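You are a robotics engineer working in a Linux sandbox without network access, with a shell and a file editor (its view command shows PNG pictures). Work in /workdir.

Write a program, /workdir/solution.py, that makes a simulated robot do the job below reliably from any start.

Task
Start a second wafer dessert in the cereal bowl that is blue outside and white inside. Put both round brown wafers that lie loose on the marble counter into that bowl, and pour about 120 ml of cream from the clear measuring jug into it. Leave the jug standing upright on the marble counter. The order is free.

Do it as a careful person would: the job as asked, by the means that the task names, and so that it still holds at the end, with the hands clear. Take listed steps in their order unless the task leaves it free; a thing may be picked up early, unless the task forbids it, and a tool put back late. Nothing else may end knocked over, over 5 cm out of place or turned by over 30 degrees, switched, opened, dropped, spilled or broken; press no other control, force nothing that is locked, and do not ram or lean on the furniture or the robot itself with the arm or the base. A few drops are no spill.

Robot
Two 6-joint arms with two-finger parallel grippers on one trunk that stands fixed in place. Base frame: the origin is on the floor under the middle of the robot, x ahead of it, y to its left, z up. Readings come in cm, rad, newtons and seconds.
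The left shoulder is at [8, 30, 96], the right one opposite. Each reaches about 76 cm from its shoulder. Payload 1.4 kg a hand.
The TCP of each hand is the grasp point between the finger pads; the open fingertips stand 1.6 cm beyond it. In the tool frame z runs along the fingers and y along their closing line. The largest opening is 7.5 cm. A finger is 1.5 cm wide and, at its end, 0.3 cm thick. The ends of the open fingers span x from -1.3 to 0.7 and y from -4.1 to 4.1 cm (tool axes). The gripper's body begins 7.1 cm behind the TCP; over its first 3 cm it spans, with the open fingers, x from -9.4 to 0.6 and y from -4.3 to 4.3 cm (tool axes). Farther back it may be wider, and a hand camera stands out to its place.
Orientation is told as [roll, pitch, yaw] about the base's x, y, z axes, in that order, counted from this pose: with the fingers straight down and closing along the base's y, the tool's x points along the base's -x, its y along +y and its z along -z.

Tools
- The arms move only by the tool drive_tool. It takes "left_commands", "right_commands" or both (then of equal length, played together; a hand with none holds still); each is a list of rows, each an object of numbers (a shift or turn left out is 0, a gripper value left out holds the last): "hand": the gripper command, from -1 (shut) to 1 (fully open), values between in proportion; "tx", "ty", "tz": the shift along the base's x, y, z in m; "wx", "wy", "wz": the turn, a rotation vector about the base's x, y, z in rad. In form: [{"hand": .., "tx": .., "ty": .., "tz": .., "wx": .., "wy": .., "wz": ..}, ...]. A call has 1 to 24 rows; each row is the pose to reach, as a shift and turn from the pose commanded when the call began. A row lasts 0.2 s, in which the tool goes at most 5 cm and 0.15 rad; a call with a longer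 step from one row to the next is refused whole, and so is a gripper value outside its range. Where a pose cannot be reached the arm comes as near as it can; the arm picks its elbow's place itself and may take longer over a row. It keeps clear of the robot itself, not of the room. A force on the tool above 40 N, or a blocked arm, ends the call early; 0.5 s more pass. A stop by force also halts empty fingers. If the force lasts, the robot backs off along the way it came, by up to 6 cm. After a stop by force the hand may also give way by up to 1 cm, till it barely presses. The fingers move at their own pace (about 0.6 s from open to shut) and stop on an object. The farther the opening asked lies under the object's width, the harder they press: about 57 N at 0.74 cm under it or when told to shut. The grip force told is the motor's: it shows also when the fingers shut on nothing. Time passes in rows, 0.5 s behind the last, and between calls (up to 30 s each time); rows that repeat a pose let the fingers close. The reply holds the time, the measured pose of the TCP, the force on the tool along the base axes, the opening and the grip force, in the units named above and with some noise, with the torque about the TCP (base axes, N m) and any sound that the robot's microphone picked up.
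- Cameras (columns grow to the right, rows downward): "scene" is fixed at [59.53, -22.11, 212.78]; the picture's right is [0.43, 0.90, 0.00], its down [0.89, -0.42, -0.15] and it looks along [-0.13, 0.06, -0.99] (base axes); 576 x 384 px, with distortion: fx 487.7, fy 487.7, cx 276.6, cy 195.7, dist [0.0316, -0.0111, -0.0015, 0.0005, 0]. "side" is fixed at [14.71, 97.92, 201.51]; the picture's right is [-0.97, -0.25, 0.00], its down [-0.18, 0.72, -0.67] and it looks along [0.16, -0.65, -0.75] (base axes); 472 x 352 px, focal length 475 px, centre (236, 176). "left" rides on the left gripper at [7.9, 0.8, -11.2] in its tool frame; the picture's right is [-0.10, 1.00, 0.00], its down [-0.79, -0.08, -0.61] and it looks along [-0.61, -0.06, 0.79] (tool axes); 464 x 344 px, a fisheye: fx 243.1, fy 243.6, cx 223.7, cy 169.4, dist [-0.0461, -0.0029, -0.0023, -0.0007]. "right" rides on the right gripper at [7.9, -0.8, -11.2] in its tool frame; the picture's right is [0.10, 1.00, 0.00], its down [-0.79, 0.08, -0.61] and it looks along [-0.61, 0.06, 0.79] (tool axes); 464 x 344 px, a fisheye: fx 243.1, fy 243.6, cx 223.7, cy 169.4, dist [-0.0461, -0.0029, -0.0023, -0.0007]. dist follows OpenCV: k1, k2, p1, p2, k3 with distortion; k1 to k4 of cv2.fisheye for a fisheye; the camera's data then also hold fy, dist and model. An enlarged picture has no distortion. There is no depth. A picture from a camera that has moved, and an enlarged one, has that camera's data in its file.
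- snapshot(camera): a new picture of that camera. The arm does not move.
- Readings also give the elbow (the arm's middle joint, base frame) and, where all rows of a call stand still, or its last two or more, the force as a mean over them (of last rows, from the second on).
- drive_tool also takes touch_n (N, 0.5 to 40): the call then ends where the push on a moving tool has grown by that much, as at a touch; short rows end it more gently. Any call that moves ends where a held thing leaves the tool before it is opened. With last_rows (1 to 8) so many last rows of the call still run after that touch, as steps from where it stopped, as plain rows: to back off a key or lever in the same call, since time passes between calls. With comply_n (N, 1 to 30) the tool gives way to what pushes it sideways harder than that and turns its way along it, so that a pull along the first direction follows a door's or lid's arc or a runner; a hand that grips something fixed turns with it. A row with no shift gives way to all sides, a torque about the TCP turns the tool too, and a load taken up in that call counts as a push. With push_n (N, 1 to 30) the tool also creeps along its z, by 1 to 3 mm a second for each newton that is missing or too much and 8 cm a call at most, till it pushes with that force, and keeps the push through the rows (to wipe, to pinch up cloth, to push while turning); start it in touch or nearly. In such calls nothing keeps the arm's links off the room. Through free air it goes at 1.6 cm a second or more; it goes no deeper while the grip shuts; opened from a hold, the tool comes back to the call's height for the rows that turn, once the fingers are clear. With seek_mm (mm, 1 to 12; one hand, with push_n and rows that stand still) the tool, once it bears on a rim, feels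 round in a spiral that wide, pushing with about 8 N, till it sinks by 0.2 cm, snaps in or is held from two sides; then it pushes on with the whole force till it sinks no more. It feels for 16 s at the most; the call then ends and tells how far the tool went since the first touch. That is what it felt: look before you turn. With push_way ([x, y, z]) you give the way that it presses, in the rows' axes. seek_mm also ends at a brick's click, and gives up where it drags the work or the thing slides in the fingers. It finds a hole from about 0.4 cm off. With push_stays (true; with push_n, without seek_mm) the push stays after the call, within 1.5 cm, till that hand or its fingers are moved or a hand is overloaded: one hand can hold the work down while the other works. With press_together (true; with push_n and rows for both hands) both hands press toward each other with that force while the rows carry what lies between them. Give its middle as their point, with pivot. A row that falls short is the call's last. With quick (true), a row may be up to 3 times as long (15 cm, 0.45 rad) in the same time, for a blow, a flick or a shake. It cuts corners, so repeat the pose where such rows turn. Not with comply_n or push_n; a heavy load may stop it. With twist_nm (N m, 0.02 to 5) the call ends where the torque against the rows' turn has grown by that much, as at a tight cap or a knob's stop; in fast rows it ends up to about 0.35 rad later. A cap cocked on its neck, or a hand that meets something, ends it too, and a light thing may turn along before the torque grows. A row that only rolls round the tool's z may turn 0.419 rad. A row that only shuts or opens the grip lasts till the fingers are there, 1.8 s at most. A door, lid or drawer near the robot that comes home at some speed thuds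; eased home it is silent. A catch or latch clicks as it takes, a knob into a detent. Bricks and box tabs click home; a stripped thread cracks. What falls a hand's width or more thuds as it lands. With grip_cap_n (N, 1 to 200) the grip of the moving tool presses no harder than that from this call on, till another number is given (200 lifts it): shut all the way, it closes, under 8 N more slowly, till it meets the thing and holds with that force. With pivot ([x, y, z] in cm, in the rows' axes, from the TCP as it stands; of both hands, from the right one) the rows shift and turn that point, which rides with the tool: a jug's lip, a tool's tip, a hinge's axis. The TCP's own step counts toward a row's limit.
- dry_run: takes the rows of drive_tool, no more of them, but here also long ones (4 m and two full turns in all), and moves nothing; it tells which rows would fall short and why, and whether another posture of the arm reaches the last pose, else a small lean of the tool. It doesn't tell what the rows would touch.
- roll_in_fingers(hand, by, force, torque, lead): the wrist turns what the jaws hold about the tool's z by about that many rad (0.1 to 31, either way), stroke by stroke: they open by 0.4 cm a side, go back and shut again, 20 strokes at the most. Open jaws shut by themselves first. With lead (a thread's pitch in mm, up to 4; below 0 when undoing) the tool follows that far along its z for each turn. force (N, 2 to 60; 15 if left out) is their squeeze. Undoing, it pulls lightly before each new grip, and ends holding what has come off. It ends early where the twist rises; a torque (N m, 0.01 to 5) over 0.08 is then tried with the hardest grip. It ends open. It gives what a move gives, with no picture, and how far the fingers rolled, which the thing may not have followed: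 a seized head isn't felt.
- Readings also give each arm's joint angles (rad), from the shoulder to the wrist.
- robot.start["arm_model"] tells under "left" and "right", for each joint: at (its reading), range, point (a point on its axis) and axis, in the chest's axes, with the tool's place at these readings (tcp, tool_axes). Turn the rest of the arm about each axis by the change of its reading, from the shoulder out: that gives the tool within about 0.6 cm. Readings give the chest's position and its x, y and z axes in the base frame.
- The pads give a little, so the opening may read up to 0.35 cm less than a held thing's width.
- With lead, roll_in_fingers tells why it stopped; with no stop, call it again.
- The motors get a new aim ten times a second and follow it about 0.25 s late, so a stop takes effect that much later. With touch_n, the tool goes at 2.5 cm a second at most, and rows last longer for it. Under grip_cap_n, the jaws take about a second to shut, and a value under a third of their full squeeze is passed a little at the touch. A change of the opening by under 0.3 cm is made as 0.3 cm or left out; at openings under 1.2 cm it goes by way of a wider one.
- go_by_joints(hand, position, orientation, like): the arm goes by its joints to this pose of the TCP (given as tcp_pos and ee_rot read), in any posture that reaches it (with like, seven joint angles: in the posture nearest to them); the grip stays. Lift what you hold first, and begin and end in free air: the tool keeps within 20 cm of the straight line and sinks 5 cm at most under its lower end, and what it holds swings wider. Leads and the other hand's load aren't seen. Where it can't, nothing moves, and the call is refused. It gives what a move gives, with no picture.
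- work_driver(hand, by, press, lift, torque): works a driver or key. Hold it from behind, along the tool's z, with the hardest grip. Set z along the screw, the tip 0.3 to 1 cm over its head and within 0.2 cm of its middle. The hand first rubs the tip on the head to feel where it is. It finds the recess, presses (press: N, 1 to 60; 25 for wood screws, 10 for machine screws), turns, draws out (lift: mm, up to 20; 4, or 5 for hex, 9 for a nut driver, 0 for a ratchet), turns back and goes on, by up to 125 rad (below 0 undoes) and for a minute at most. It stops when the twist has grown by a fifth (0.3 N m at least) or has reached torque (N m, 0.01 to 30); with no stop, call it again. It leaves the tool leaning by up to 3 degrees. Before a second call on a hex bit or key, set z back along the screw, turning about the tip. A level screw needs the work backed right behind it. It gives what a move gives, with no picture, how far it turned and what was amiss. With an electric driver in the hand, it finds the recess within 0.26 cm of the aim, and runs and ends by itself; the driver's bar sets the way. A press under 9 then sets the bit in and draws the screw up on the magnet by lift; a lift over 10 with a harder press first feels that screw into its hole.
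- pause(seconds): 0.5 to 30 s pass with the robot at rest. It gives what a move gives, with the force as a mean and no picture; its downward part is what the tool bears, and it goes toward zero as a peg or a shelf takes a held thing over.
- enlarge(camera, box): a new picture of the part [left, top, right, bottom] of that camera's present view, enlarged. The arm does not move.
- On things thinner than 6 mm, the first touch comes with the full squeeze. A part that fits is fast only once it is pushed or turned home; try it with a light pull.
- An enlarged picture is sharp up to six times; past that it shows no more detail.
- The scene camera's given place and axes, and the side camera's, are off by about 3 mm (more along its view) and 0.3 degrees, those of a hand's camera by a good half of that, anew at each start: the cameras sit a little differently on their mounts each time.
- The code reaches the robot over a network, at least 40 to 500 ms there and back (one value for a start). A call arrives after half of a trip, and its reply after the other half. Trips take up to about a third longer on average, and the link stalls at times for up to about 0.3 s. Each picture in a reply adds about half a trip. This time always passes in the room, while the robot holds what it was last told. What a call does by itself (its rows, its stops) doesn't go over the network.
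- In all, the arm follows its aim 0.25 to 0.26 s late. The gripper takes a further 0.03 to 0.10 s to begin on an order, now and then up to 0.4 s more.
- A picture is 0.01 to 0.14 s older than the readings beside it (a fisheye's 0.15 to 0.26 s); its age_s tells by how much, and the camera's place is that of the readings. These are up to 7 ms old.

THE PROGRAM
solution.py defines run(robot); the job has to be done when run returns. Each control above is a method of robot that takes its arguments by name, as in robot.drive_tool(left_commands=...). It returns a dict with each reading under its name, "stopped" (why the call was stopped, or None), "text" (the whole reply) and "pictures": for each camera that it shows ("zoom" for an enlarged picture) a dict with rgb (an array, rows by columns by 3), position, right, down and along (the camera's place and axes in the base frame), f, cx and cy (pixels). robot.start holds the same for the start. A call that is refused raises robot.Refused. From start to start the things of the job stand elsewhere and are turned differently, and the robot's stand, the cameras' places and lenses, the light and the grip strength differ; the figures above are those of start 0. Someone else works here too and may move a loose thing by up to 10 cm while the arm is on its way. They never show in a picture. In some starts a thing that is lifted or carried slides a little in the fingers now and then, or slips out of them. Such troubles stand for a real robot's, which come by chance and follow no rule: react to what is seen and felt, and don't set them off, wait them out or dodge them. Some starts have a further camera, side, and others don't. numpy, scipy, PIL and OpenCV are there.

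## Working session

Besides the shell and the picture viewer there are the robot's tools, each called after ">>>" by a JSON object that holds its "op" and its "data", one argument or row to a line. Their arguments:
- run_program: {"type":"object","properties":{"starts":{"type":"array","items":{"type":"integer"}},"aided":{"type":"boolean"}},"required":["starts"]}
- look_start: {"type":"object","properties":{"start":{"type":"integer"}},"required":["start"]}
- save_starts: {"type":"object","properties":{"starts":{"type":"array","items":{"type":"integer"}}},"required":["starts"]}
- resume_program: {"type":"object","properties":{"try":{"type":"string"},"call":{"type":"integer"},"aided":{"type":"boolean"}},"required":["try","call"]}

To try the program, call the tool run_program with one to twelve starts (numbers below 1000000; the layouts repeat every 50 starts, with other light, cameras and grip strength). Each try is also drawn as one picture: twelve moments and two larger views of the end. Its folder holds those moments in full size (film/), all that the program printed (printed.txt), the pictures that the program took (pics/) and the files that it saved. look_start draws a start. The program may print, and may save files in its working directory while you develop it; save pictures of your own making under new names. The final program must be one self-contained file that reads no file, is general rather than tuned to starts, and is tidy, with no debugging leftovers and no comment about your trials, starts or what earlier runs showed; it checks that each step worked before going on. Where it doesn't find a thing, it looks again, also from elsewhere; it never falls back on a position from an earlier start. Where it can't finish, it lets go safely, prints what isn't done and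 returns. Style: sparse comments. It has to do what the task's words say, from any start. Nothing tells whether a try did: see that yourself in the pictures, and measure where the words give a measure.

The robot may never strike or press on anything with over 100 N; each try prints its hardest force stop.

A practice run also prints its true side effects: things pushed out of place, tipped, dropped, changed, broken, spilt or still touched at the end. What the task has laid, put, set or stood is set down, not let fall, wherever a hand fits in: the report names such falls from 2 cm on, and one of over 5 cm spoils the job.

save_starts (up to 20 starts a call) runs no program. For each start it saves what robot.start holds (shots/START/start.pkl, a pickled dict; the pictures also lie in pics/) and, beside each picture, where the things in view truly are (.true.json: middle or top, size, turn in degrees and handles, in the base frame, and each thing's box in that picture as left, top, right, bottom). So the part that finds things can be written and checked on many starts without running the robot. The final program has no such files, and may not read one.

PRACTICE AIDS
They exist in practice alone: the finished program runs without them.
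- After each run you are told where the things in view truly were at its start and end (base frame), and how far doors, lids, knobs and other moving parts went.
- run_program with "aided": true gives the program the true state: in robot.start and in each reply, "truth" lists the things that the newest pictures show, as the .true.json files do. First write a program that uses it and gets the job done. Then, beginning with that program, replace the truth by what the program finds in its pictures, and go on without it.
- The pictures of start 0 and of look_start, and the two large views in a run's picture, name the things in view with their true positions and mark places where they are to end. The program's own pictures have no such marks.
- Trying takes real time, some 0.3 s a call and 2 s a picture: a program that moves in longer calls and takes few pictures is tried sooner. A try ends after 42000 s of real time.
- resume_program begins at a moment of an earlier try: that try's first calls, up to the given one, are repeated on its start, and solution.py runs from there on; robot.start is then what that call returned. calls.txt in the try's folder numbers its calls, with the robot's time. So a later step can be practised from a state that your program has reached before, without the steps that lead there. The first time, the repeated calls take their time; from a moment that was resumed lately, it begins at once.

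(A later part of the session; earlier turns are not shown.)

View /workdir/dev/m1.png

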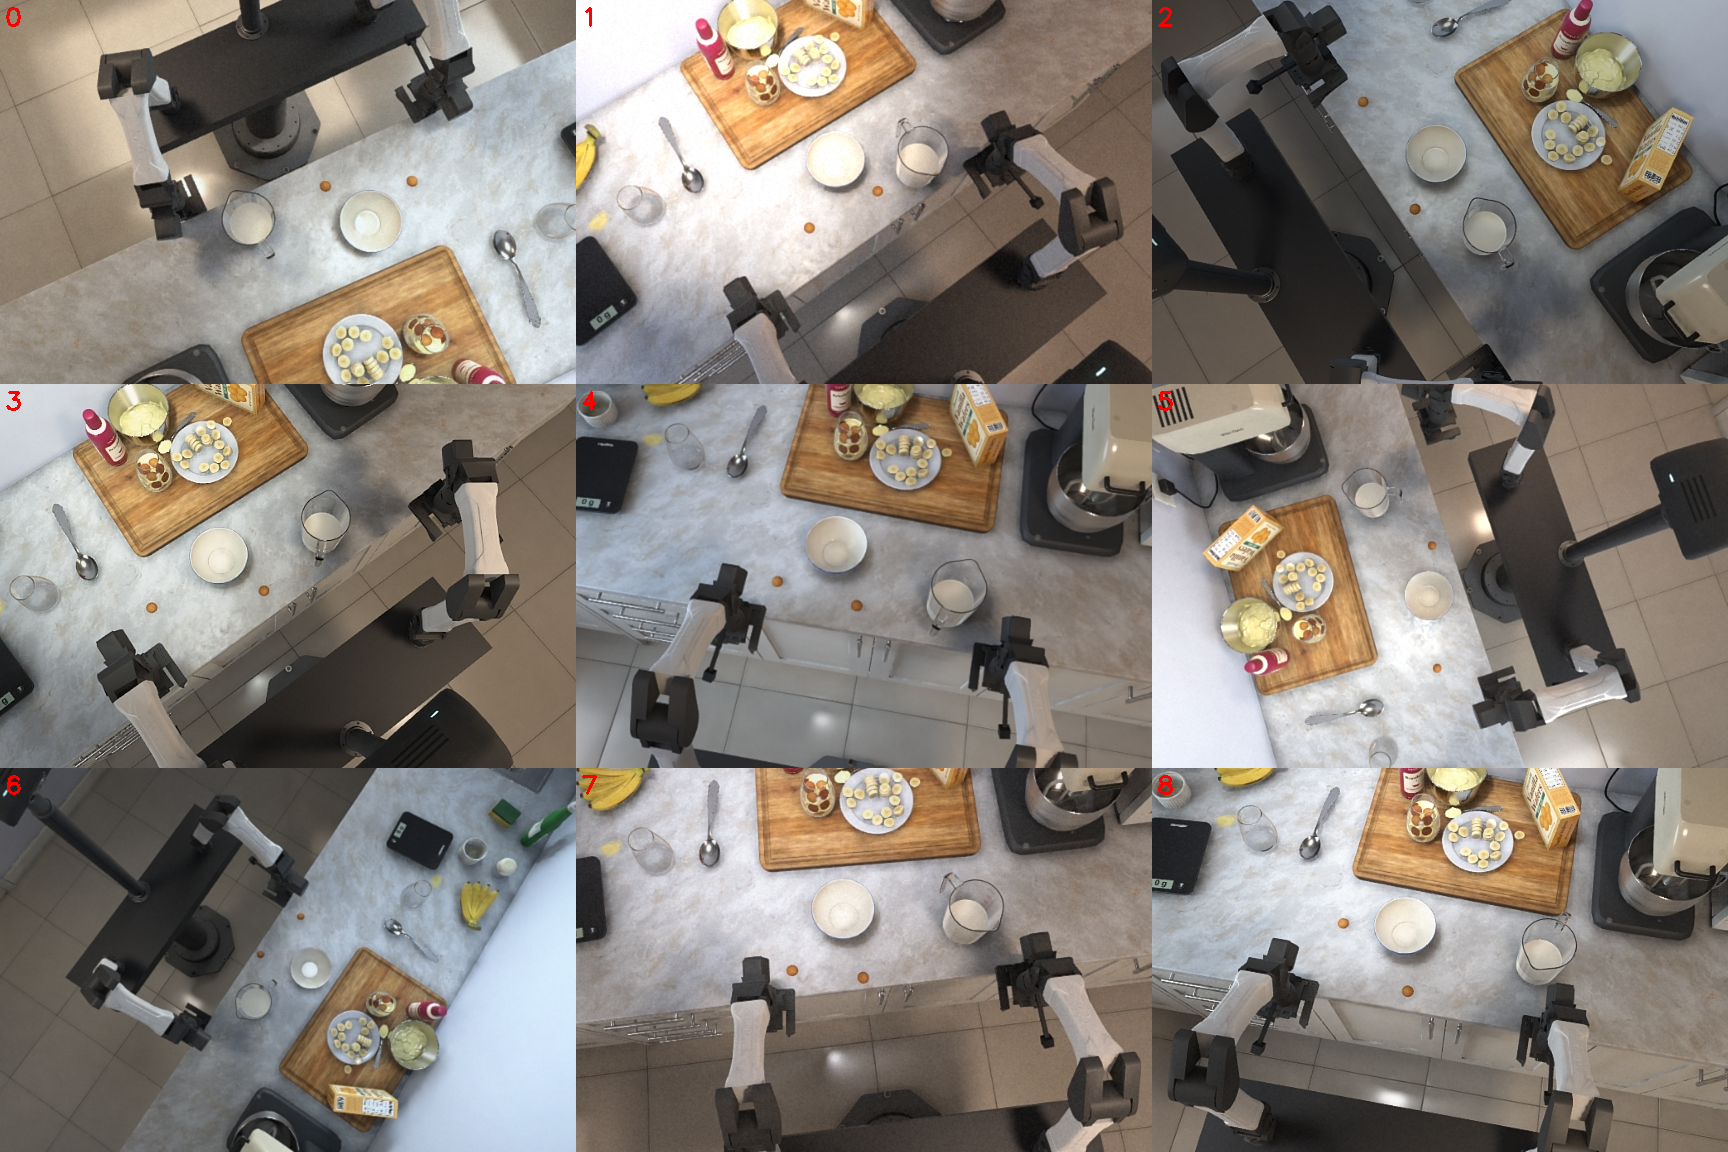

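```bash
cd /workdir; cat > solution.py <<'E'
import numpy as np, cv2, pickle
def run(robot):
    s=robot.start
    out={}
    for cam in ('scene','side'):
        p=s['pictures'][cam]
        print(type(s['truth']))
        tr=s['truth']
        for t in tr:
            if t['name'] in ('measuring jug','cereal bowl'):
                d=np.array(t['centre'])-p['position']
                u=p['cx']+p['f']*d@p['right']/(d@p['along']); v=p['cy']+p['f']*d@p['down']/(d@p['along'])
                r=p['f']*13/(d@p['along'])
                box=[int(u-r),int(v-r),int(u+r),int(v+r)]
                z=robot.enlarge(camera=cam,box=box)
                print(box,{k:(v if k!='rgb' else v.shape) for k,v in z['pictures']['zoom'].items()})
                print(z['text'])
    print(s['truth'])
    print([a for a in dir(robot) if not a.startswith('_')])
E
```

```text
(no output)
```

>>> {"op": "run_program", "data": {
  "starts": [0],
  "aided": true
}}

```text
start 0: the program ran to its end; ended at 1 s after 4 calls; force stops 0; side effects: none; picture: runs/003_start0/film.png
truly, at the start (base frame, cm): vanilla wafer middle [53.3, 18.3, 90.4], turned 111.0 degrees; cereal bowl middle [58.0, 2.9, 93.4], turned 103.0 degrees; vanilla wafer middle [45.1, -2.1, 90.4], turned -155.0 degrees; measuring jug middle [47.5, -22.9, 97.2], turned 6.0 degrees; counter front top [51.0, -5.0, 90.0], turned -90.0 degrees; right dish cupboard door middle [42.4, -31.9, 51.1], turned to 0.0 degrees (shut 0.0, open 108.0); top utensil unit drawer middle [62.3, 53.0, 78.0], slid to 0.0 (shut 0.0, open 47.5); kitchen scale tare button middle [59.8, 59.9, 91.9], slid to -0.0 (shut 0.0, open 0.2)
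truly, at the end (base frame, cm): vanilla wafer middle [53.3, 18.3, 90.4], turned 111.0 degrees; cereal bowl middle [58.0, 2.9, 93.4], turned 103.0 degrees; vanilla wafer middle [45.1, -2.1, 90.4], turned -155.0 degrees; measuring jug middle [47.5, -22.9, 97.2], turned 6.0 degrees; counter front top [51.0, -5.0, 90.0], turned -90.0 degrees; right dish cupboard door middle [42.4, -31.9, 51.1], turned to 0.0 degrees (shut 0.0, open 108.0); top utensil unit drawer middle [62.3, 53.0, 78.0], slid to 0.0 (shut 0.0, open 47.5); kitchen scale tare button middle [59.8, 59.9, 91.9], slid to -0.0 (shut 0.0, open 0.2)
truly, parts that move: right dish cupboard door turns from 0 (shut) to 108 (open) degrees: 0 at the start, 0 to 0 on the way, 0 at the end; top utensil unit drawer slides from 0 (shut) to 475 (open) mm: 0 at the start, 0 to 0 on the way, 0 at the end; kitchen scale tare button slides from 0 (shut) to 2 (open) mm: -0 at the start, -0 to -0 on the way, -0 at the end
 array([0.4289, 0.9033, 0.    ]), 'down': array([ 0.8932, -0.4241, -0.1493]), 'along': array([-0.1348,  0.064 , -0.9888]), 'f': 1766.8, 'cx': -31.6, 'cy': 107.6, 'age_s': 0.049, 'rgb': (384, 576, 3)}
3.62 times; it has an f, cx and cy of its own
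[197, 169, 306, 279] {'position': array([ 59.53, -22.11, 212.78]), 'right': array([0.4289, 0.9033, 0.    ]), 'down': array([ 0.8932, -0.4241, -0.1493]), 'along': array([-0.1348,  0.064 , -0.9888]), 'f': 1703.1, 'cx': 375.5, 'cy': 93.0, 'age_s': 0.04, 'rgb': (384, 576, 3)}
3.49 times; it has an f, cx and cy of its own
<class 'list'>
[135, 119, 218, 202] {'position': array([ 14.71,  97.92, 201.51]), 'right': array([-0.9694, -0.2455,  0.    ]), 'down': array([-0.1832,  0.7234, -0.6657]), 'along': array([ 0.1635, -0.6453, -0.7462]), 'f': 2014.1, 'cx': 488.3, 'cy': 241.7, 'age_s': 0.023, 'rgb': (352, 472, 3)}
4.24 times; it has an f, cx and cy of its own
[191, 67, 268, 143] {'position': array([ 14.71,  97.92, 201.51]), 'right': array([-0.9694, -0.2455,  0.    ]), 'down': array([-0.1832,  0.7234, -0.6657]), 'along': array([ 0.1635, -0.6453, -0.7462]), 'f': 2199.6, 'cx': 266.1, 'cy': 504.8, 'age_s': 0.046, 'rgb': (352, 472, 3)}
4.63 times; it has an f, cx and cy of its own
[{'name': 'vanilla wafer', 'centre': [53.3, 18.3, 90.4], 'size': [2.8, 2.9, 0.8], 'yaw': 111.0, 'tilt': 0, 'foot_top_z': [90.0, 90.8]}, {'name': 'cereal bowl', 'centre': [58.0, 2.9, 93.4], 'size': [15.0, 14.8, 6.8], 'yaw': 103.0, 'tilt': 0, 'foot_top_z': [90.0, 96.8]}, {'name': 'vanilla wafer', 'centre': [45.1, -2.1, 90.4], 'size': [2.9, 2.8, 0.8], 'yaw': -155.0, 'tilt': 0, 'foot_top_z': [90.0, 90.8]}, {'name': 'measuring jug', 'centre': [47.5, -22.9, 97.2], 'size': [17.3, 12.0, 14.5], 'yaw': 6.0, 'tilt': 0, 'foot_top_z': [90.0, 104.5], 'handles': [[55.4, -22.1, 98.0]]}, {'name': 'counter front', 'top': [51.0, -5.0, 90.0], 'size': [110.0, 23.0], 'yaw': -90.0}, {'name': 'right dish cupboard door', 'centre': [42.4, -31.9, 51.1], 'handles': [[37.7, -15.6, 74.7]], 'moves': 'turns', 'axis': [0.0, 0.0, 1.0], 'pivot':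 [41.5, -51.8, 50.9], 'now': 0.0, 'shut_open': [0.0, 108.0]}, {'name': 'top utensil unit drawer', 'centre': [62.3, 53.0, 78.0], 'handles': [[37.7, 53.0, 79.7]], 'moves': 'slides', 'axis': [-1.0, 0.0, 0.0], 'now': 0.0, 'shut_open': [0.0, 47.5]}, {'name': 'kitchen scale tare button', 'centre': [59.8, 59.9, 91.9], 'handles': [[59.8, 59.9, 92.1]], 'moves': 'slides', 'axis': [0.0, 0.0, -1.0], 'now': -0.0, 'shut_open': [0.0, 0.2]}]
['Refused', 'start']
```

```bash
cd /workdir; ls -R runs/003_start0; cat runs/003_start0/calls.txt; python3 -c "
import cv2,glob,numpy as np
fs=sorted(glob.glob('runs/003_start0/pics/*zoom*.png')); print(fs)
ims=[cv2.imread(f) for f in fs]
ims=[cv2.resize(i,None,fx=1.5,fy=1.5,interpolation=cv2.INTER_CUBIC) for i in ims]
c=np.zeros((576*2,864*2,3),np.uint8)
for k,i in enumerate(ims): c[k//2*576:k//2*576+i.shape[0],k%2*864:k%2*864+i.shape[1]]=i
cv2.imwrite('dev/m1.png',c)"
```

```text
runs/003_start0:
calls.txt
film
film.png
pics
printed.txt
solution.py

runs/003_start0/film:
00_0s.png
01_0s.png
02_0s.png
03_0s.png
04_0s.png
05_0s.png
06_1s.png
07_1s.png
08_1s.png
09_1s.png
10_1s.png
11_1s.png

runs/003_start0/pics:
000_left.json
000_left.png
000_right.json
000_right.png
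000_scene.json
000_scene.png
000_side.json
000_side.png
001_zoom.json
001_zoom.png
002_zoom.json
002_zoom.png
003_zoom.json
003_zoom.png
004_zoom.json
004_zoom.png
1 0.1 s enlarge
2 0.3 s enlarge
3 0.5 s enlarge
4 0.7 s enlarge
['runs/003_start0/pics/001_zoom.png', 'runs/003_start0/pics/002_zoom.png', 'runs/003_start0/pics/003_zoom.png', 'runs/003_start0/pics/004_zoom.png']
```

View /workdir/dev/m1.png

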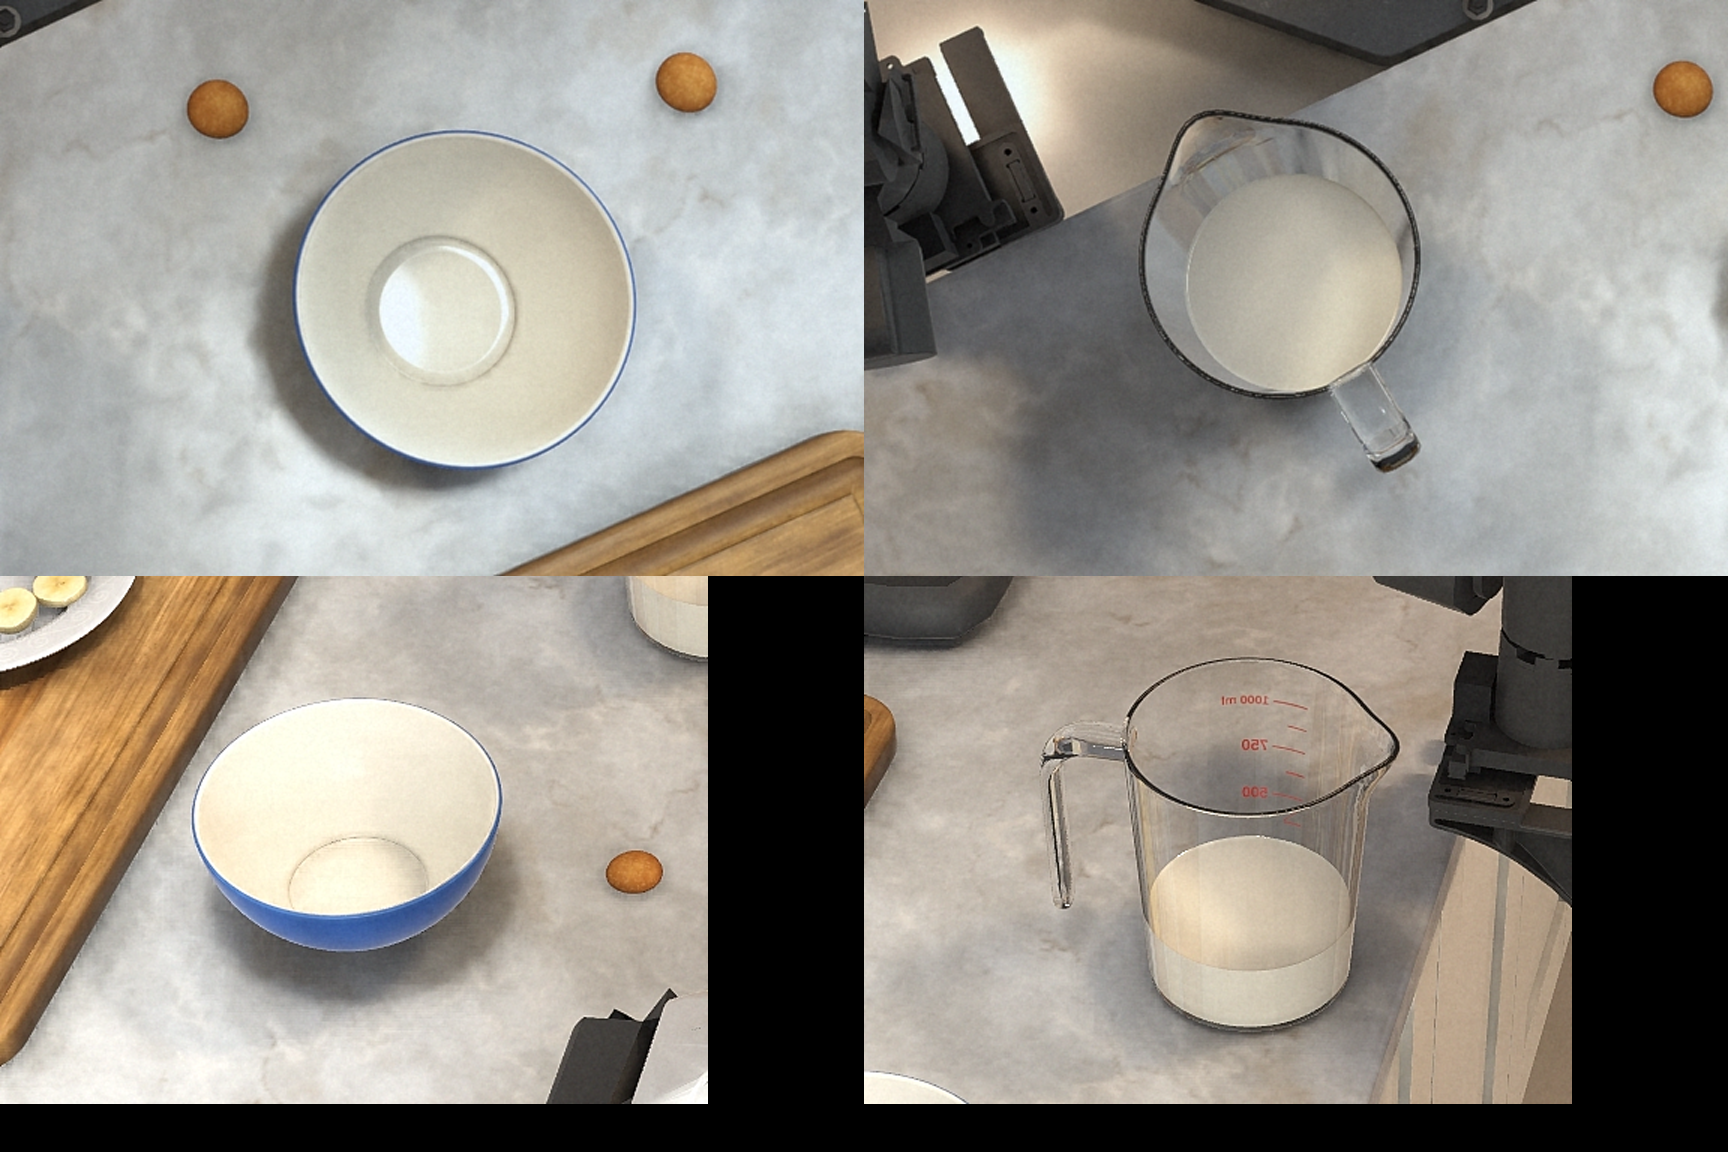

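View /workdir/runs/003_start0/film.png

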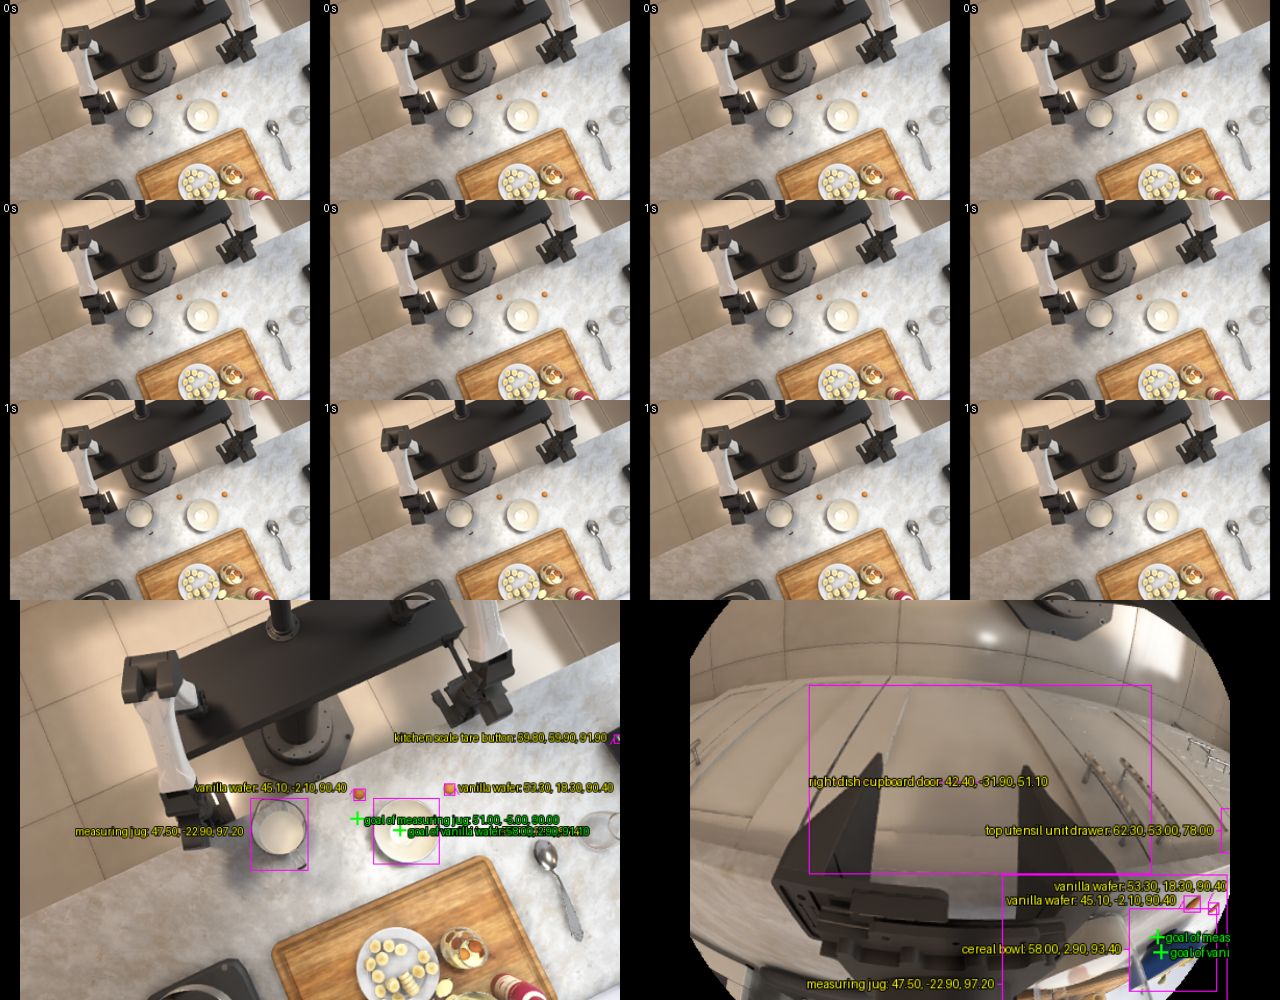

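```bash
cd /workdir; cat > dev/base.py <<'E'
import numpy as np, cv2, pickle, time
from scipy.spatial.transform import Rotation as Rot
np.set_printoptions(precision=2, suppress=True, linewidth=160)
DOWN = np.diag([-1.0, 1.0, -1.0])
def rot(v): return cv2.Rodrigues(np.asarray(v, float))[0]
def rotvec(R): return Rot.from_matrix(R).as_rotvec()
def rz(a): return rot([0, 0, a])
def unit(v): v=np.asarray(v,float); return v/np.linalg.norm(v)

class Chain:
    def __init__(s, model, chest):
        keep=[i for i,a in enumerate(model['axis']) if np.linalg.norm(a)>0.5]
        s.keep=keep
        s.at=np.array(model['at'])[keep]; s.lim=np.array(model['range'])[keep]
        s.pt=np.array(model['point'])[keep]+chest; s.ax=np.array([unit(model['axis'][i]) for i in keep])
        s.p0=np.array(model['tcp'])+chest
        s.R0=Rot.from_matrix(np.array(model['tool_axes']).T).as_matrix()
    def fk(s,q):
        R=np.eye(3); t=np.zeros(3); P=[];A=[]
        for a,p,d in zip(s.ax,s.pt,q-s.at):
            P.append(R@p+t); A.append(R@a)
            Ri=rot(a*d); t=R@(p-Ri@p)+t; R=R@Ri
        return R@s.p0+t, R@s.R0, np.array(P), np.array(A)
    def ik(s,p,R,q,n=40):
        q=np.array(q,float)
        for _ in range(n):
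            pc,Rc,P,A=s.fk(q)
            e=np.r_[(p-pc)/20,rotvec(R@Rc.T)]
            if np.abs(e).max()<1e-3: break
            J=np.vstack([np.cross(A,pc-P).T/20,A.T])
            dq=np.linalg.solve(J.T@J+1e-3*np.eye(6),J.T@e)
            q=np.clip(q+dq*min(1,0.4/np.abs(dq).max()),s.lim[:,0],s.lim[:,1])
        return q,np.abs(e).max()<5e-3
    def margin(s,q): return np.minimum(q-s.lim[:,0],s.lim[:,1]-q)

class Arm:
    def __init__(s,robot,side,st):
        s.r=robot; s.side=side; s.chain=Chain(st['arm_model'][side],np.array(st['chest position'])) if 'arm_model' in st else None
        s.take(st)
    def take(s,rep):
        k=s.side
        if k+'_tcp_pos' in rep:
            s.p=np.array(rep[k+'_tcp_pos'],float); s.R=Rot.from_euler('xyz',rep[k+'_ee_rot']).as_matrix()@DOWN
            s.q=np.array(rep[k+'_joint angles'])[[0,1,3,4,5,6]]; s.w=rep[k+'_width']; s.F=np.array(rep[k+'_ft_force']); s.T=np.array(rep[k+'_ft_torque']); s.grip=rep[k+'_finger_force']
        s.rep=rep
        return rep
    def rows(s,rows,**kw):
        return s.take(s.r.drive_tool(**{s.side+'_commands':rows},**kw))
    def shift(s,d=(0,0,0),w=(0,0,0),hand=None,v=3.0,om=0.12,hold=0,**kw):
        d=np.array(d,float); w=np.array(w,float)
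        n=max(1,int(np.ceil(max(np.linalg.norm(d)/v,np.linalg.norm(w)/om))))
        done=0
        while done<n:
            m=min(24-hold,n-done)
            rows=[dict(zip(('tx','ty','tz','wx','wy','wz'),map(float,np.r_[d*(i+1)/n/100,w*(i+1)/n]))) for i in range(m)]
            if done+m==n: rows+=[dict(rows[-1]) for _ in range(hold)]
            if hand is not None:
                for r in rows: r['hand']=hand
            rep=s.rows(rows,**kw); done+=m
            if rep['stopped']: break
        return rep
    def to(s,p,R=None,**kw):
        return s.shift(np.array(p)-s.p,(0,0,0) if R is None else rotvec(R@s.R.T),**kw)
    def show(s,tag=''):
        print(tag,s.side,'p',s.p,'rpy',np.degrees(Rot.from_matrix(s.R@DOWN).as_euler('xyz')),'q',s.q,'F',s.F,'T',s.T,'w',s.w,'g',s.grip,'t',s.rep.get('clock'),s.rep['stopped'])

def zoom_at(robot,cam,p,pt,r):
    d=np.array(pt)-p['position']; z=d@p['along']
    u=p['cx']+p['f']*d@p['right']/z; v=p['cy']+p['f']*d@p['down']/z; r=p['f']*r/z
    H,W=p['rgb'].shape[:2]
    box=[int(max(0,u-r)),int(max(0,v-r)),int(min(W,u+r)),int(min(H,v+r))]
    return robot.enlarge(camera=cam,box=box)['pictures']['zoom']
def thing(tr,name): return [t for t in tr if t['name']==name]
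E
cat > dev/e1.py <<'E'
def run(robot):
    st=robot.start
    L=Arm(robot,'left',st); R=Arm(robot,'right',st)
    sc=st['pictures']['scene']; sd=st['pictures']['side']
    t=time.time()
    rep=L.shift((-3,0,0)); print(rep['text']); print(rep.keys(), list(rep['pictures']),time.time()-t)
    L.shift((0,0,22)); L.show()
    L.to((50,20,108),DOWN); L.show()
    L.to((50,20,108),DOWN); L.show()
    r=robot.dry_run(left_commands=[{'tx':0.5},{'tz':0.1,'wz':3.0}]); print(r)
    zoom_at(robot,'side',sd,L.p+[0,0,8],16)
    r=robot.snapshot(camera='left'); print(r['text'],r.keys())
    L.shift(w=(0,0,1.57)); L.show()
    zoom_at(robot,'side',sd,L.p+[0,0,8],16)
    L.shift(w=(0,0,-1.57)); L.shift(w=(0,-1.57,0)); L.show()
    zoom_at(robot,'side',sd,L.p+[-8,0,0],16)
    zoom_at(robot,'scene',sc,L.p+[-8,0,0],16)
    L.shift(w=(1.57,0,0)); L.show()
    zoom_at(robot,'side',sd,L.p+[-8,0,0],16)
    zoom_at(robot,'scene',sc,L.p+[-8,0,0],16)
    L.shift(hand=-1,hold=4); L.show()
    zoom_at(robot,'side',sd,L.p+[-8,0,0],16)
    r=robot.snapshot(camera='left')
E
cat dev/base.py dev/e1.py > solution.py
cat > dev/sheet.py <<'E'
import sys,cv2,glob,numpy as np
# usage: sheet.py cols cellw files...
cols=int(sys.argv[1]); cw=int(sys.argv[2]); fs=sys.argv[3:]
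ims=[]
for f in fs:
    i=cv2.imread(f); k=cw/i.shape[1]
    i=cv2.resize(i,None,fx=k,fy=k,interpolation=cv2.INTER_CUBIC if k>1 else cv2.INTER_AREA)
    cv2.putText(i,f.split('/')[-1][:-4],(3,14),0,0.5,(0,0,255),1); ims.append(i)
ch=max(i.shape[0] for i in ims); rows=-(-len(ims)//cols)
c=np.zeros((ch*rows,cw*cols,3),np.uint8)
for k,i in enumerate(ims): c[k//cols*ch:k//cols*ch+i.shape[0],k%cols*cw:k%cols*cw+min(cw,i.shape[1])]=i[:,:cw]
cv2.imwrite('/workdir/dev/m1.png',c)
E
```

```text
(no output)
```

>>> {"op": "run_program", "data": {
  "starts": [0],
  "aided": true
}}

```text
start 0: the program ran to its end; ended at 22 s after 19 calls; force stops 0; side effects: none; picture: runs/004_start0/film.png
truly, at the start (base frame, cm): vanilla wafer middle [53.3, 18.3, 90.4], turned 111.0 degrees; cereal bowl middle [58.0, 2.9, 93.4], turned 103.0 degrees; vanilla wafer middle [45.1, -2.1, 90.4], turned -155.0 degrees; measuring jug middle [47.5, -22.9, 97.2], turned 6.0 degrees; counter front top [51.0, -5.0, 90.0], turned -90.0 degrees; right dish cupboard door middle [42.4, -31.9, 51.1], turned to 0.0 degrees (shut 0.0, open 108.0); top utensil unit drawer middle [62.3, 53.0, 78.0], slid to 0.0 (shut 0.0, open 47.5); kitchen scale tare button middle [59.8, 59.9, 91.9], slid to -0.0 (shut 0.0, open 0.2)
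truly, at the end (base frame, cm): vanilla wafer middle [53.3, 18.3, 90.4], turned 111.0 degrees; cereal bowl middle [58.0, 2.9, 93.4], turned 103.0 degrees; vanilla wafer middle [45.1, -2.1, 90.4], turned -155.0 degrees; measuring jug middle [47.5, -22.9, 97.2], turned 6.0 degrees; counter front top [51.0, -5.0, 90.0], turned -90.0 degrees; right dish cupboard door middle [42.4, -31.9, 51.1], turned to 0.0 degrees (shut 0.0, open 108.0); kitchen scale tare button middle [59.8, 59.9, 91.9], slid to -0.0 (shut 0.0, open 0.2)
truly, parts that move: right dish cupboard door turns from 0 (shut) to 108 (open) degrees: 0 at the start, 0 to 0 on the way, 0 at the end; top utensil unit drawer slides from 0 (shut) to 475 (open) mm: 0 at the start, 0 to 0 on the way, 0 at the end; kitchen scale tare button slides from 0 (shut) to 2 (open) mm: -0 at the start, -0 to -0 on the way, -0 at the end
5 g 0.0 t 2.7 None
 left p [ 29.33  29.49 103.68] rpy [ 0.29 -1.03  0.  ] q [0.02 0.02 1.57 1.53 1.58 0.02] F [-6.5  1.3 -4.3] T [ 0.   -0.07 -0.1 ] w 7.5 g 0.0 t 3.5 None
 left p [ 30.25  29.09 103.67] rpy [ 0.17 -1.09 -0.23] q [0.04 0.06 1.54 1.53 1.58 0.03] F [-2.3  1.  -1.8] T [ 0.01  0.01 -0.04] w 7.5 g 0.1 t 4.4 None
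{'stopped': None, 'text': 'left hand would fall short: row 1, 2 (row 1: joint 4 at its end (1 is at the shoulder); short by 47.0 cm and 0.0 rad; no clear posture reaches the last pose from here)', 'left hand would fall short': 'row 1, 2 (row 1: joint 4 at its end (1 is at the shoulder); short by 47.0 cm and 0.0 rad; no clear posture reaches the last pose from here)', 'truth': [{'name': 'vanilla wafer', 'centre': [53.3, 18.3, 90.4], 'size': [2.8, 2.9, 0.8], 'yaw': 111.0, 'tilt': 0, 'foot_top_z': [90.0, 90.8]}, {'name': 'cereal bowl', 'centre': [58.0, 2.9, 93.4], 'size': [15.0, 14.8, 6.8], 'yaw': 103.0, 'tilt': 0, 'foot_top_z': [90.0, 96.8]}, {'name': 'vanilla wafer', 'centre': [45.1, -2.1, 90.4], 'size': [2.9, 2.8, 0.8], 'yaw': -155.0, 'tilt': 0, 'foot_top_z': [90.0, 90.8]}, {'name': 'measuring jug', 'centre': [47.5, -22.9, 97.2], 'size': [17.3, 12.0, 14.5], 'yaw': 6.0, 'tilt': 0, 'foot_top_z': [90.0, 104.5], 'handles': [[55.4, -22.1, 98.0]]}, {'name': 'counter front', 'top': [51.0, -5.0, 90.0], 'size': [110.0, 23.0], 'yaw': -90.0}, {'name': 'right dish cupboard door', 'centre': [42.4, -31.9, 51.1], 'handles': [[37.7, -15.6, 74.7]], 'moves': 'turns', 'axis': [0.0, 0.0, 1.0], 'pivot': [41.5, -51.8, 50.9], 'now': 0.0, 'shut_open': [0.0, 108.0]}, {'name': 'kitchen scale tare button', 'centre': [59.8, 59.9, 91.9], 'handles': [[59.8, 59.9, 92.1]], 'moves': 'slides', 'axis': [0.0, 0.0, -1.0], 'now': -0.0, 'shut_open': [0.0, 0.2]}], 'pictures': {}}
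taken dict_keys(['stopped', 'text', 'taken', 'truth', 'pictures'])
 left p [ 30.4   29.01 103.36] rpy [ 0.11 -1.09 86.17] q [-0.12 -0.07  1.68  1.53  1.59  1.38] F [ 3.  -0.3  2.1] T [0.   0.02 0.  ] w 7.5 g 0.1 t 8.3 None
 left p [ 30.21  29.09 103.38] rpy [ 102.96  -86.8  -103.19] q [ 0.14 -1.4   2.93  0.03  1.71 -0.06] F [0.4 0.  3.2] T [-0.01  0.14  0.02] w 7.5 g 0.0 t 15.4 None
 left p [ 30.23  29.06 103.72] rpy [ 90.13 -10.2  -91.33] q [ 0.58 -1.32  3.05 -0.16  2.12 -1.39] F [1.5 0.2 0.6] T [-0.12 -0.04  0.  ] w 7.5 g 0.0 t 19.1 None
 left p [ 30.27  29.13 103.67] rpy [ 89.9   -9.97 -91.21] q [ 0.57 -1.32  3.05 -0.16  2.12 -1.4 ] F [ 0.4 -0.2  0.7] T [-0.04 -0.04  0.02] w 0.0 g 39.7 t 21.5 None
```

```bash
cd /workdir; cut -c1-400 runs/004_start0/printed.txt | head -32; cat runs/004_start0/calls.txt; python3 dev/sheet.py 3 580 $(ls runs/004_start0/pics/*.png | grep -v /000)
```

```text
clock: 0.8
left_tcp_pos: [27.89, 30.23, 88.45]
left_ee_rot: [0.005, -0.005, 0.002]
left_ft_force: [6.1, 0.2, 1.1]
left_ft_torque: [0.02, 0.04, 0.04]
left_width: 7.5
left_finger_force: 0.1
left_joint angles: [-0.005, 0.037, 0.0, 2.176, 0.925, 1.576, -0.003]
left_elbow: [9.0, 30.01, 122.39]
right_tcp_pos: [29.33, -37.76, 88.41]
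right_ee_rot: [-0.007, -0.004, 0.012]
right_ft_force: [-0.4, -1.1, 0.3]
right_ft_torque: [0.0, 0.04, 0.0]
right_width: 7.5
right_finger_force: 0.0
right_joint angles: [-0.267, 0.127, 0.0, 2.079, 0.93, 1.578, -0.279]
right_elbow: [11.19, -31.41, 122.2]
left joints allow a turn about the tool's z of: [2.094, -2.094]
chest position: [0.01, 0.01, 96.0]
chest axes: [[1.0, 0.0, 0.0], [0.0, 1.0, 0.0], [0.0, 0.0, 1.0]]
dict_keys(['stopped', 'text', 'clock', 'left_tcp_pos', 'left_ee_rot', 'left_ft_force', 'left_ft_torque', 'left_width', 'left_finger_force', 'left_joint angles', 'left_elbow', 'right_tcp_pos', 'right_ee_rot', 'right_ft_force', 'right_ft_torque', 'right_width', 'right_finger_force', 'right_joint angles', 'right_elbow', "left joints allow a turn about the tool's z of", 'chest position', 'chest axes',
 left p [ 27.69  30.17 103.58] rpy [ 0.29 -0.57  0.06] q [-0.   -0.03  1.63  1.53  1.58 -0.  ] F [-4.6  0.1 -3.7] T [-0.01 -0.06  0.01] w 7.5 g 0.0 t 2.7 None
 left p [ 29.33  29.49 103.68] rpy [ 0.29 -1.03  0.  ] q [0.02 0.02 1.57 1.53 1.58 0.02] F [-6.5  1.3 -4.3] T [ 0.   -0.07 -0.1 ] w 7.5 g 0.0 t 3.5 None
 left p [ 30.25  29.09 103.67] rpy [ 0.17 -1.09 -0.23] q [0.04 0.06 1.54 1.53 1.58 0.03] F [-2.3  1.  -1.8] T [ 0.01  0.01 -0.04] w 7.5 g 0.1 t 4.4 None
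{'stopped': None, 'text': 'left hand would fall short: row 1, 2 (row 1: joint 4 at its end (1 is at the shoulder); short by 47.0 cm and 0.0 rad; no clear posture reaches the last pose from here)', 'left hand would fall short': 'row 1, 2 (row 1: joint 4 at its end (1 is at the shoulder); short by 47.0 cm and 0.0 rad; no clear posture reaches the last pose from here)', 'truth': [{'name': 'vanilla wa
taken dict_keys(['stopped', 'text', 'taken', 'truth', 'pictures'])
 left p [ 30.4   29.01 103.36] rpy [ 0.11 -1.09 86.17] q [-0.12 -0.07  1.68  1.53  1.59  1.38] F [ 3.  -0.3  2.1] T [0.   0.02 0.  ] w 7.5 g 0.1 t 8.3 None
 left p [ 30.21  29.09 103.38] rpy [ 102.96  -86.8  -103.19] q [ 0.14 -1.4   2.93  0.03  1.71 -0.06] F [0.4 0.  3.2] T [-0.01  0.14  0.02] w 7.5 g 0.0 t 15.4 None
 left p [ 30.23  29.06 103.72] rpy [ 90.13 -10.2  -91.33] q [ 0.58 -1.32  3.05 -0.16  2.12 -1.39] F [1.5 0.2 0.6] T [-0.12 -0.04  0.  ] w 7.5 g 0.0 t 19.1 None
 left p [ 30.27  29.13 103.67] rpy [ 89.9   -9.97 -91.21] q [ 0.57 -1.32  3.05 -0.16  2.12 -1.4 ] F [ 0.4 -0.2  0.7] T [-0.04 -0.04  0.02] w 0.0 g 39.7 t 21.5 None
1 0.8 s drive_tool
2 2.7 s drive_tool
3 3.5 s drive_tool
4 4.4 s drive_tool
5 4.5 s dry_run
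6 4.6 s enlarge
7 4.8 s snapshot
8 8.3 s drive_tool
9 8.5 s enlarge
10 12.0 s drive_tool
11 15.4 s drive_tool
12 15.6 s enlarge
13 15.8 s enlarge
14 19.1 s drive_tool
15 19.2 s enlarge
16 19.4 s enlarge
17 21.5 s drive_tool
18 21.7 s enlarge
19 21.9 s snapshot
```

View /workdir/dev/m1.png

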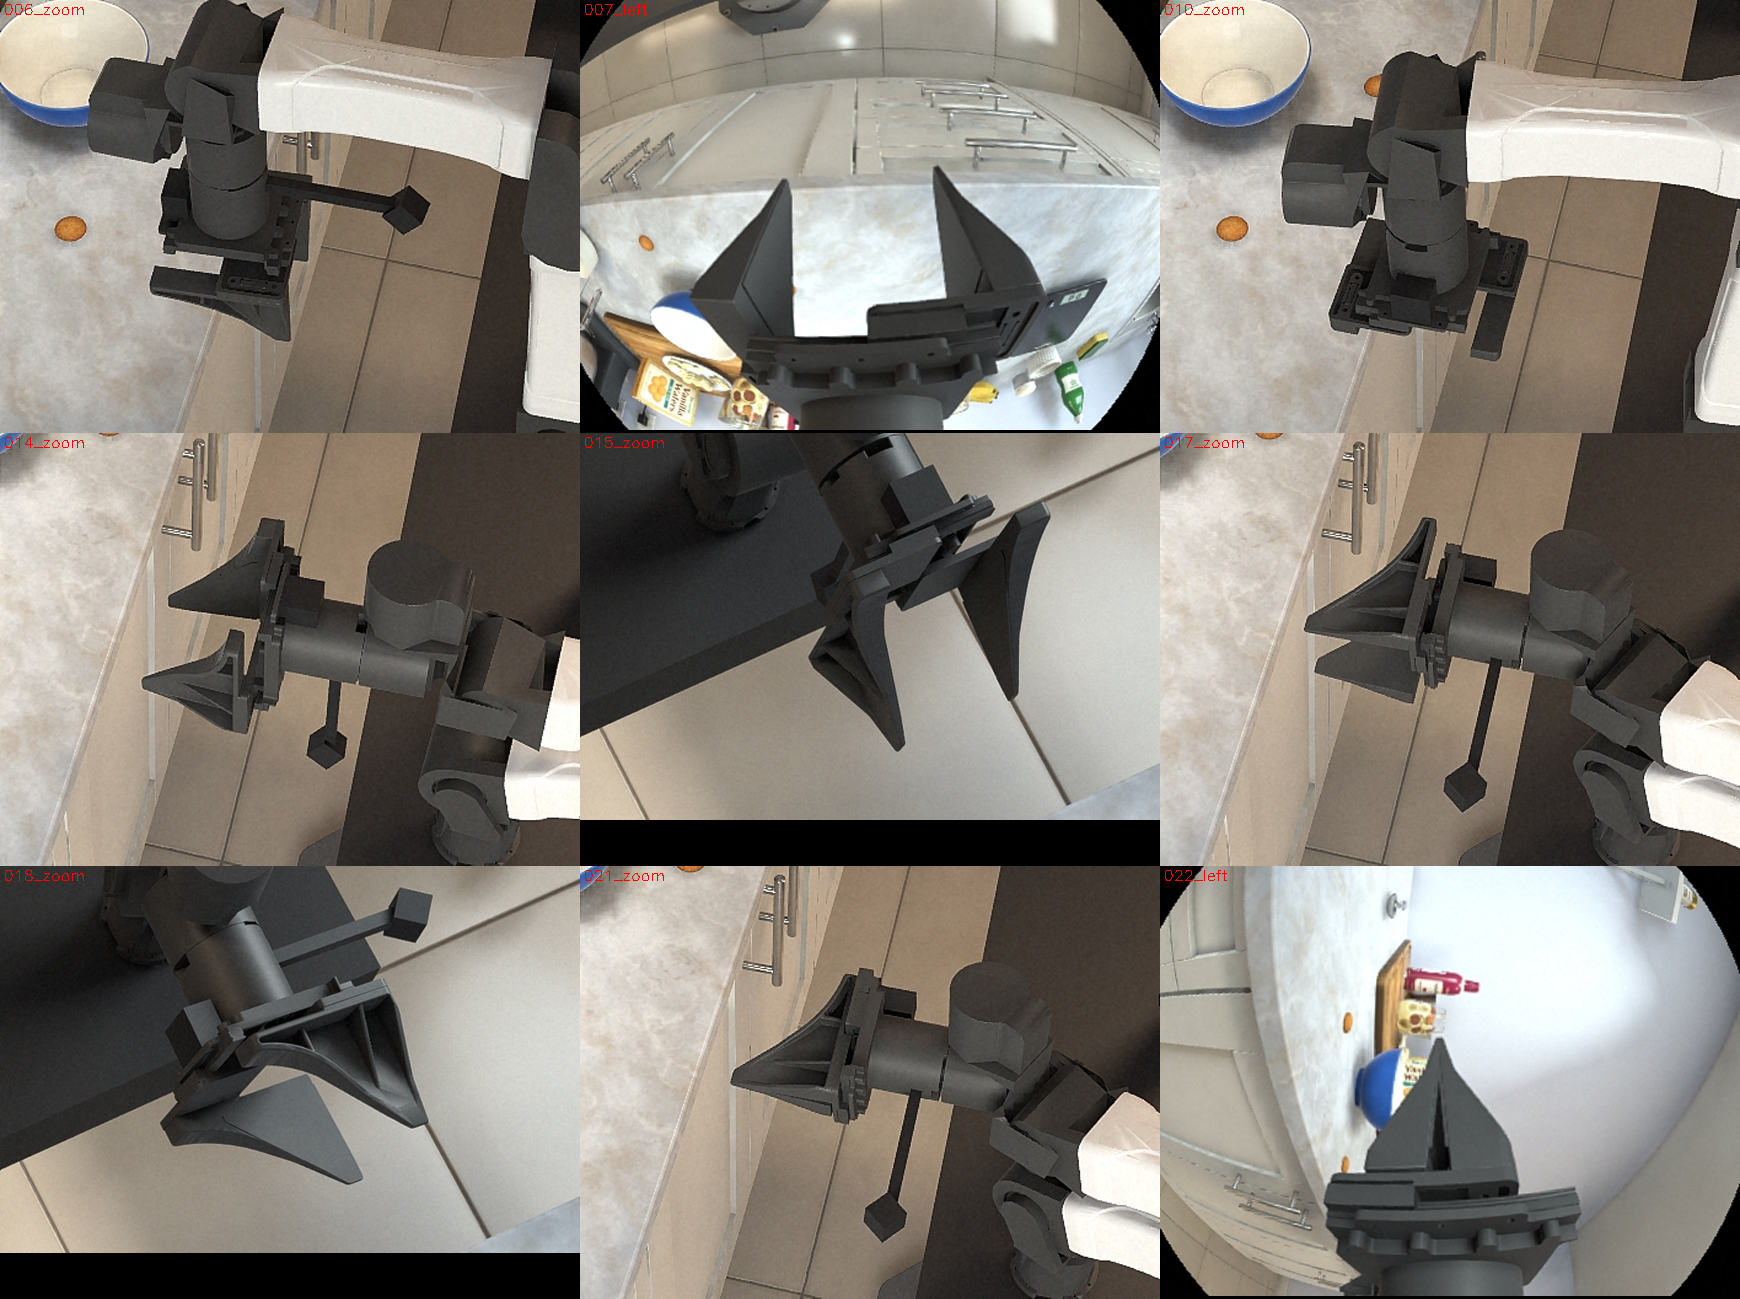

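```bash
cd /workdir; cat > dev/reach.py <<'E'
import sys; sys.path.insert(0,'dev')
from base import *
d=pickle.load(open('shots/0/start.pkl','rb'))
c=Chain(d['arm_model']['left'],np.array(d['chest position']))
q0=c.at.copy()
print(c.fk(np.array([0,0,0,0,np.pi/2,0.])))
for roll in (0,90,180):
  print('roll',roll,': range of forward pitch of fingers (deg from straight down) by radial x and z')
  print('     ',*['%9d'%x for x in range(30,81,5)])
  for z in (91,95,99,103,107,111,115,120,125):
    out=[]
    for x in range(30,81,5):
        ok=[]
        for pit in range(-40,121,5):
            R=rot([0,-np.radians(pit),0])@rz(np.radians(roll))@DOWN
            c.lim[5]=[-4,4]
            q=q0.copy(); q[5]=np.radians(roll)
            q,g=c.ik([x,30,z],R,q)
            if g: ok.append(pit)
        out.append('%4d..%3d'%(min(ok),max(ok)) if ok else '    -    ')
    print('%5d'%z,*out)
E
time python3 dev/reach.py
```

```text
(array([  6.42,  30.01, 170.93]), array([[ 1.,  0.,  0.],
       [-0.,  1.,  0.],
       [-0., -0.,  1.]]), array([[  6.01,  30.01,  91.91],
       [  8.01,  30.01,  96.  ],
       [  8.01,  30.01, 122.4 ],
       [  2.02,  30.01, 146.9 ],
       [ -1.93,  30.01, 154.3 ],
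       [  2.01,  30.01, 157.84]]), array([[ 0.,  0., -1.],
       [-0.,  1.,  0.],
       [-0.,  1.,  0.],
       [-0.,  1.,  0.],
       [-1., -0.,  0.],
       [-0., -0., -1.]]))
roll 0 : range of forward pitch of fingers (deg from straight down) by radial x and z
             30        35        40        45        50        55        60        65        70        75        80
   91  -30.. 65  -20.. 70  -15.. 85   -5.. 85    0.. 85   10.. 90   20.. 95   35..100   45..105   55..115   70..120
   95  -20.. 75  -15.. 80  -10.. 90    0.. 90    5.. 95   15.. 95   25..100   35..105   45..110   60..120   75..120
   99  -10.. 85   -5.. 85    0.. 95    5.. 95   10..100   20..100   30..105   40..110   50..115   65..120   75..120
  103    0.. 95    5.. 95    5..105   10..105   20..105   25..105   35..110   45..110   55..120   65..120   80..120
  107   10..105   10..105   15..110   20..110   25..110   30..110   40..115   50..115   60..120   70..120   85..120
  111   20..115   20..115   25..115   25..115   30..115   40..115   45..120   55..120   65..120   75..120   90..120
  115   30..120   30..120   30..120   35..120   40..120   45..120   55..120   60..120   70..120   85..120  100..120
  120   40..120   40..120   40..120   45..120   50..120   55..120   65..120   70..120   80..120   90..120  115..120
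  125   50..120   50..120   50..120   55..120   60..120   65..120   70..120   80..120   90..120  100..120     -    
roll 90 : range of forward pitch of fingers (deg from straight down) by radial x and z
             30        35        40        45        50        55        60        65        70        75        80
   91  -30.. 55  -25.. 60  -20.. 75  -10.. 80   -5.. 80    0.. 85   10.. 90   25..100   35..105   45..120   65..110
   95  -20.. 65  -15.. 70  -10.. 80   -5.. 85    0.. 85    5.. 90   15.. 95   25..100   40..110   50..120   65..115
   99  -10.. 75   -5.. 75   -5.. 90    0.. 90    5.. 90   10.. 95   20..100   30..105   40..115   55..120   70..115
  103    0.. 85    0.. 85    5.. 95    5.. 95   10..100   15..100   25..105   35..110   45..120   55..120   75..120
  107   10.. 95   10.. 95   10..105   15..105   20..105   25..105   30..110   40..115   50..120   60..120   80..120
  111   20..105   20..105   20..110   20..110   25..110   30..110   35..115   45..120   55..120   70..120   85..120
  115   30..115   25..120   25..115   30..115   30..115   35..115   45..120   55..120   60..120   75..120   90..115
  120   40..120   35..120   35..120   35..120   40..120   45..120   55..120   60..120   70..120   85..120     -    
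  125   50..120   45..120   45..120   45..120   50..120   55..120   60..120   70..120   80..120   95..120     -    
roll 180 : range of forward pitch of fingers (deg from straight down) by radial x and z
             30        35        40        45        50        55        60        65        70        75        80
   91  -25.. 45  -25.. 50  -20.. 65  -15.. 70  -10.. 75   -5.. 80    5.. 85   10.. 95   25..110   35..115   50..100
   95  -15.. 55  -15.. 55  -15.. 70  -10.. 75   -5.. 80    0.. 85    5.. 90   15..100   25..110   40..120   55..105
   99   -5.. 65   -5.. 65   -5.. 75   -5.. 85    0.. 85    5.. 90   10.. 95   20..100   30..115   40..120   55..110
  103    5.. 75    0.. 75    0.. 85    5.. 90    5.. 90   10.. 95   15..100   25..105   35..120   45..120   60..110
  107   10.. 85   10.. 85   10.. 95   10.. 95   15..100   15..100   20..105   30..110   40..120   50..120   65..110
  111   20.. 95   15.. 95   15..105   15..100   20..105   20..105   30..110   35..120   45..120   55..120   70..110
  115   30..105   25..110   25..110   25..110   25..110   30..110   35..115   40..120   50..120   60..120   80..110
  120   35..120   35..120   30..115   30..115   35..120   35..120   40..120   50..120   60..120   70..120   95..105
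  125   45..120   40..120   40..120   40..120   40..120   45..120   50..120   60..120   70..120   80..120     -    
real	0m37.754s
user	0m37.912s
sys	0m0.028s
```

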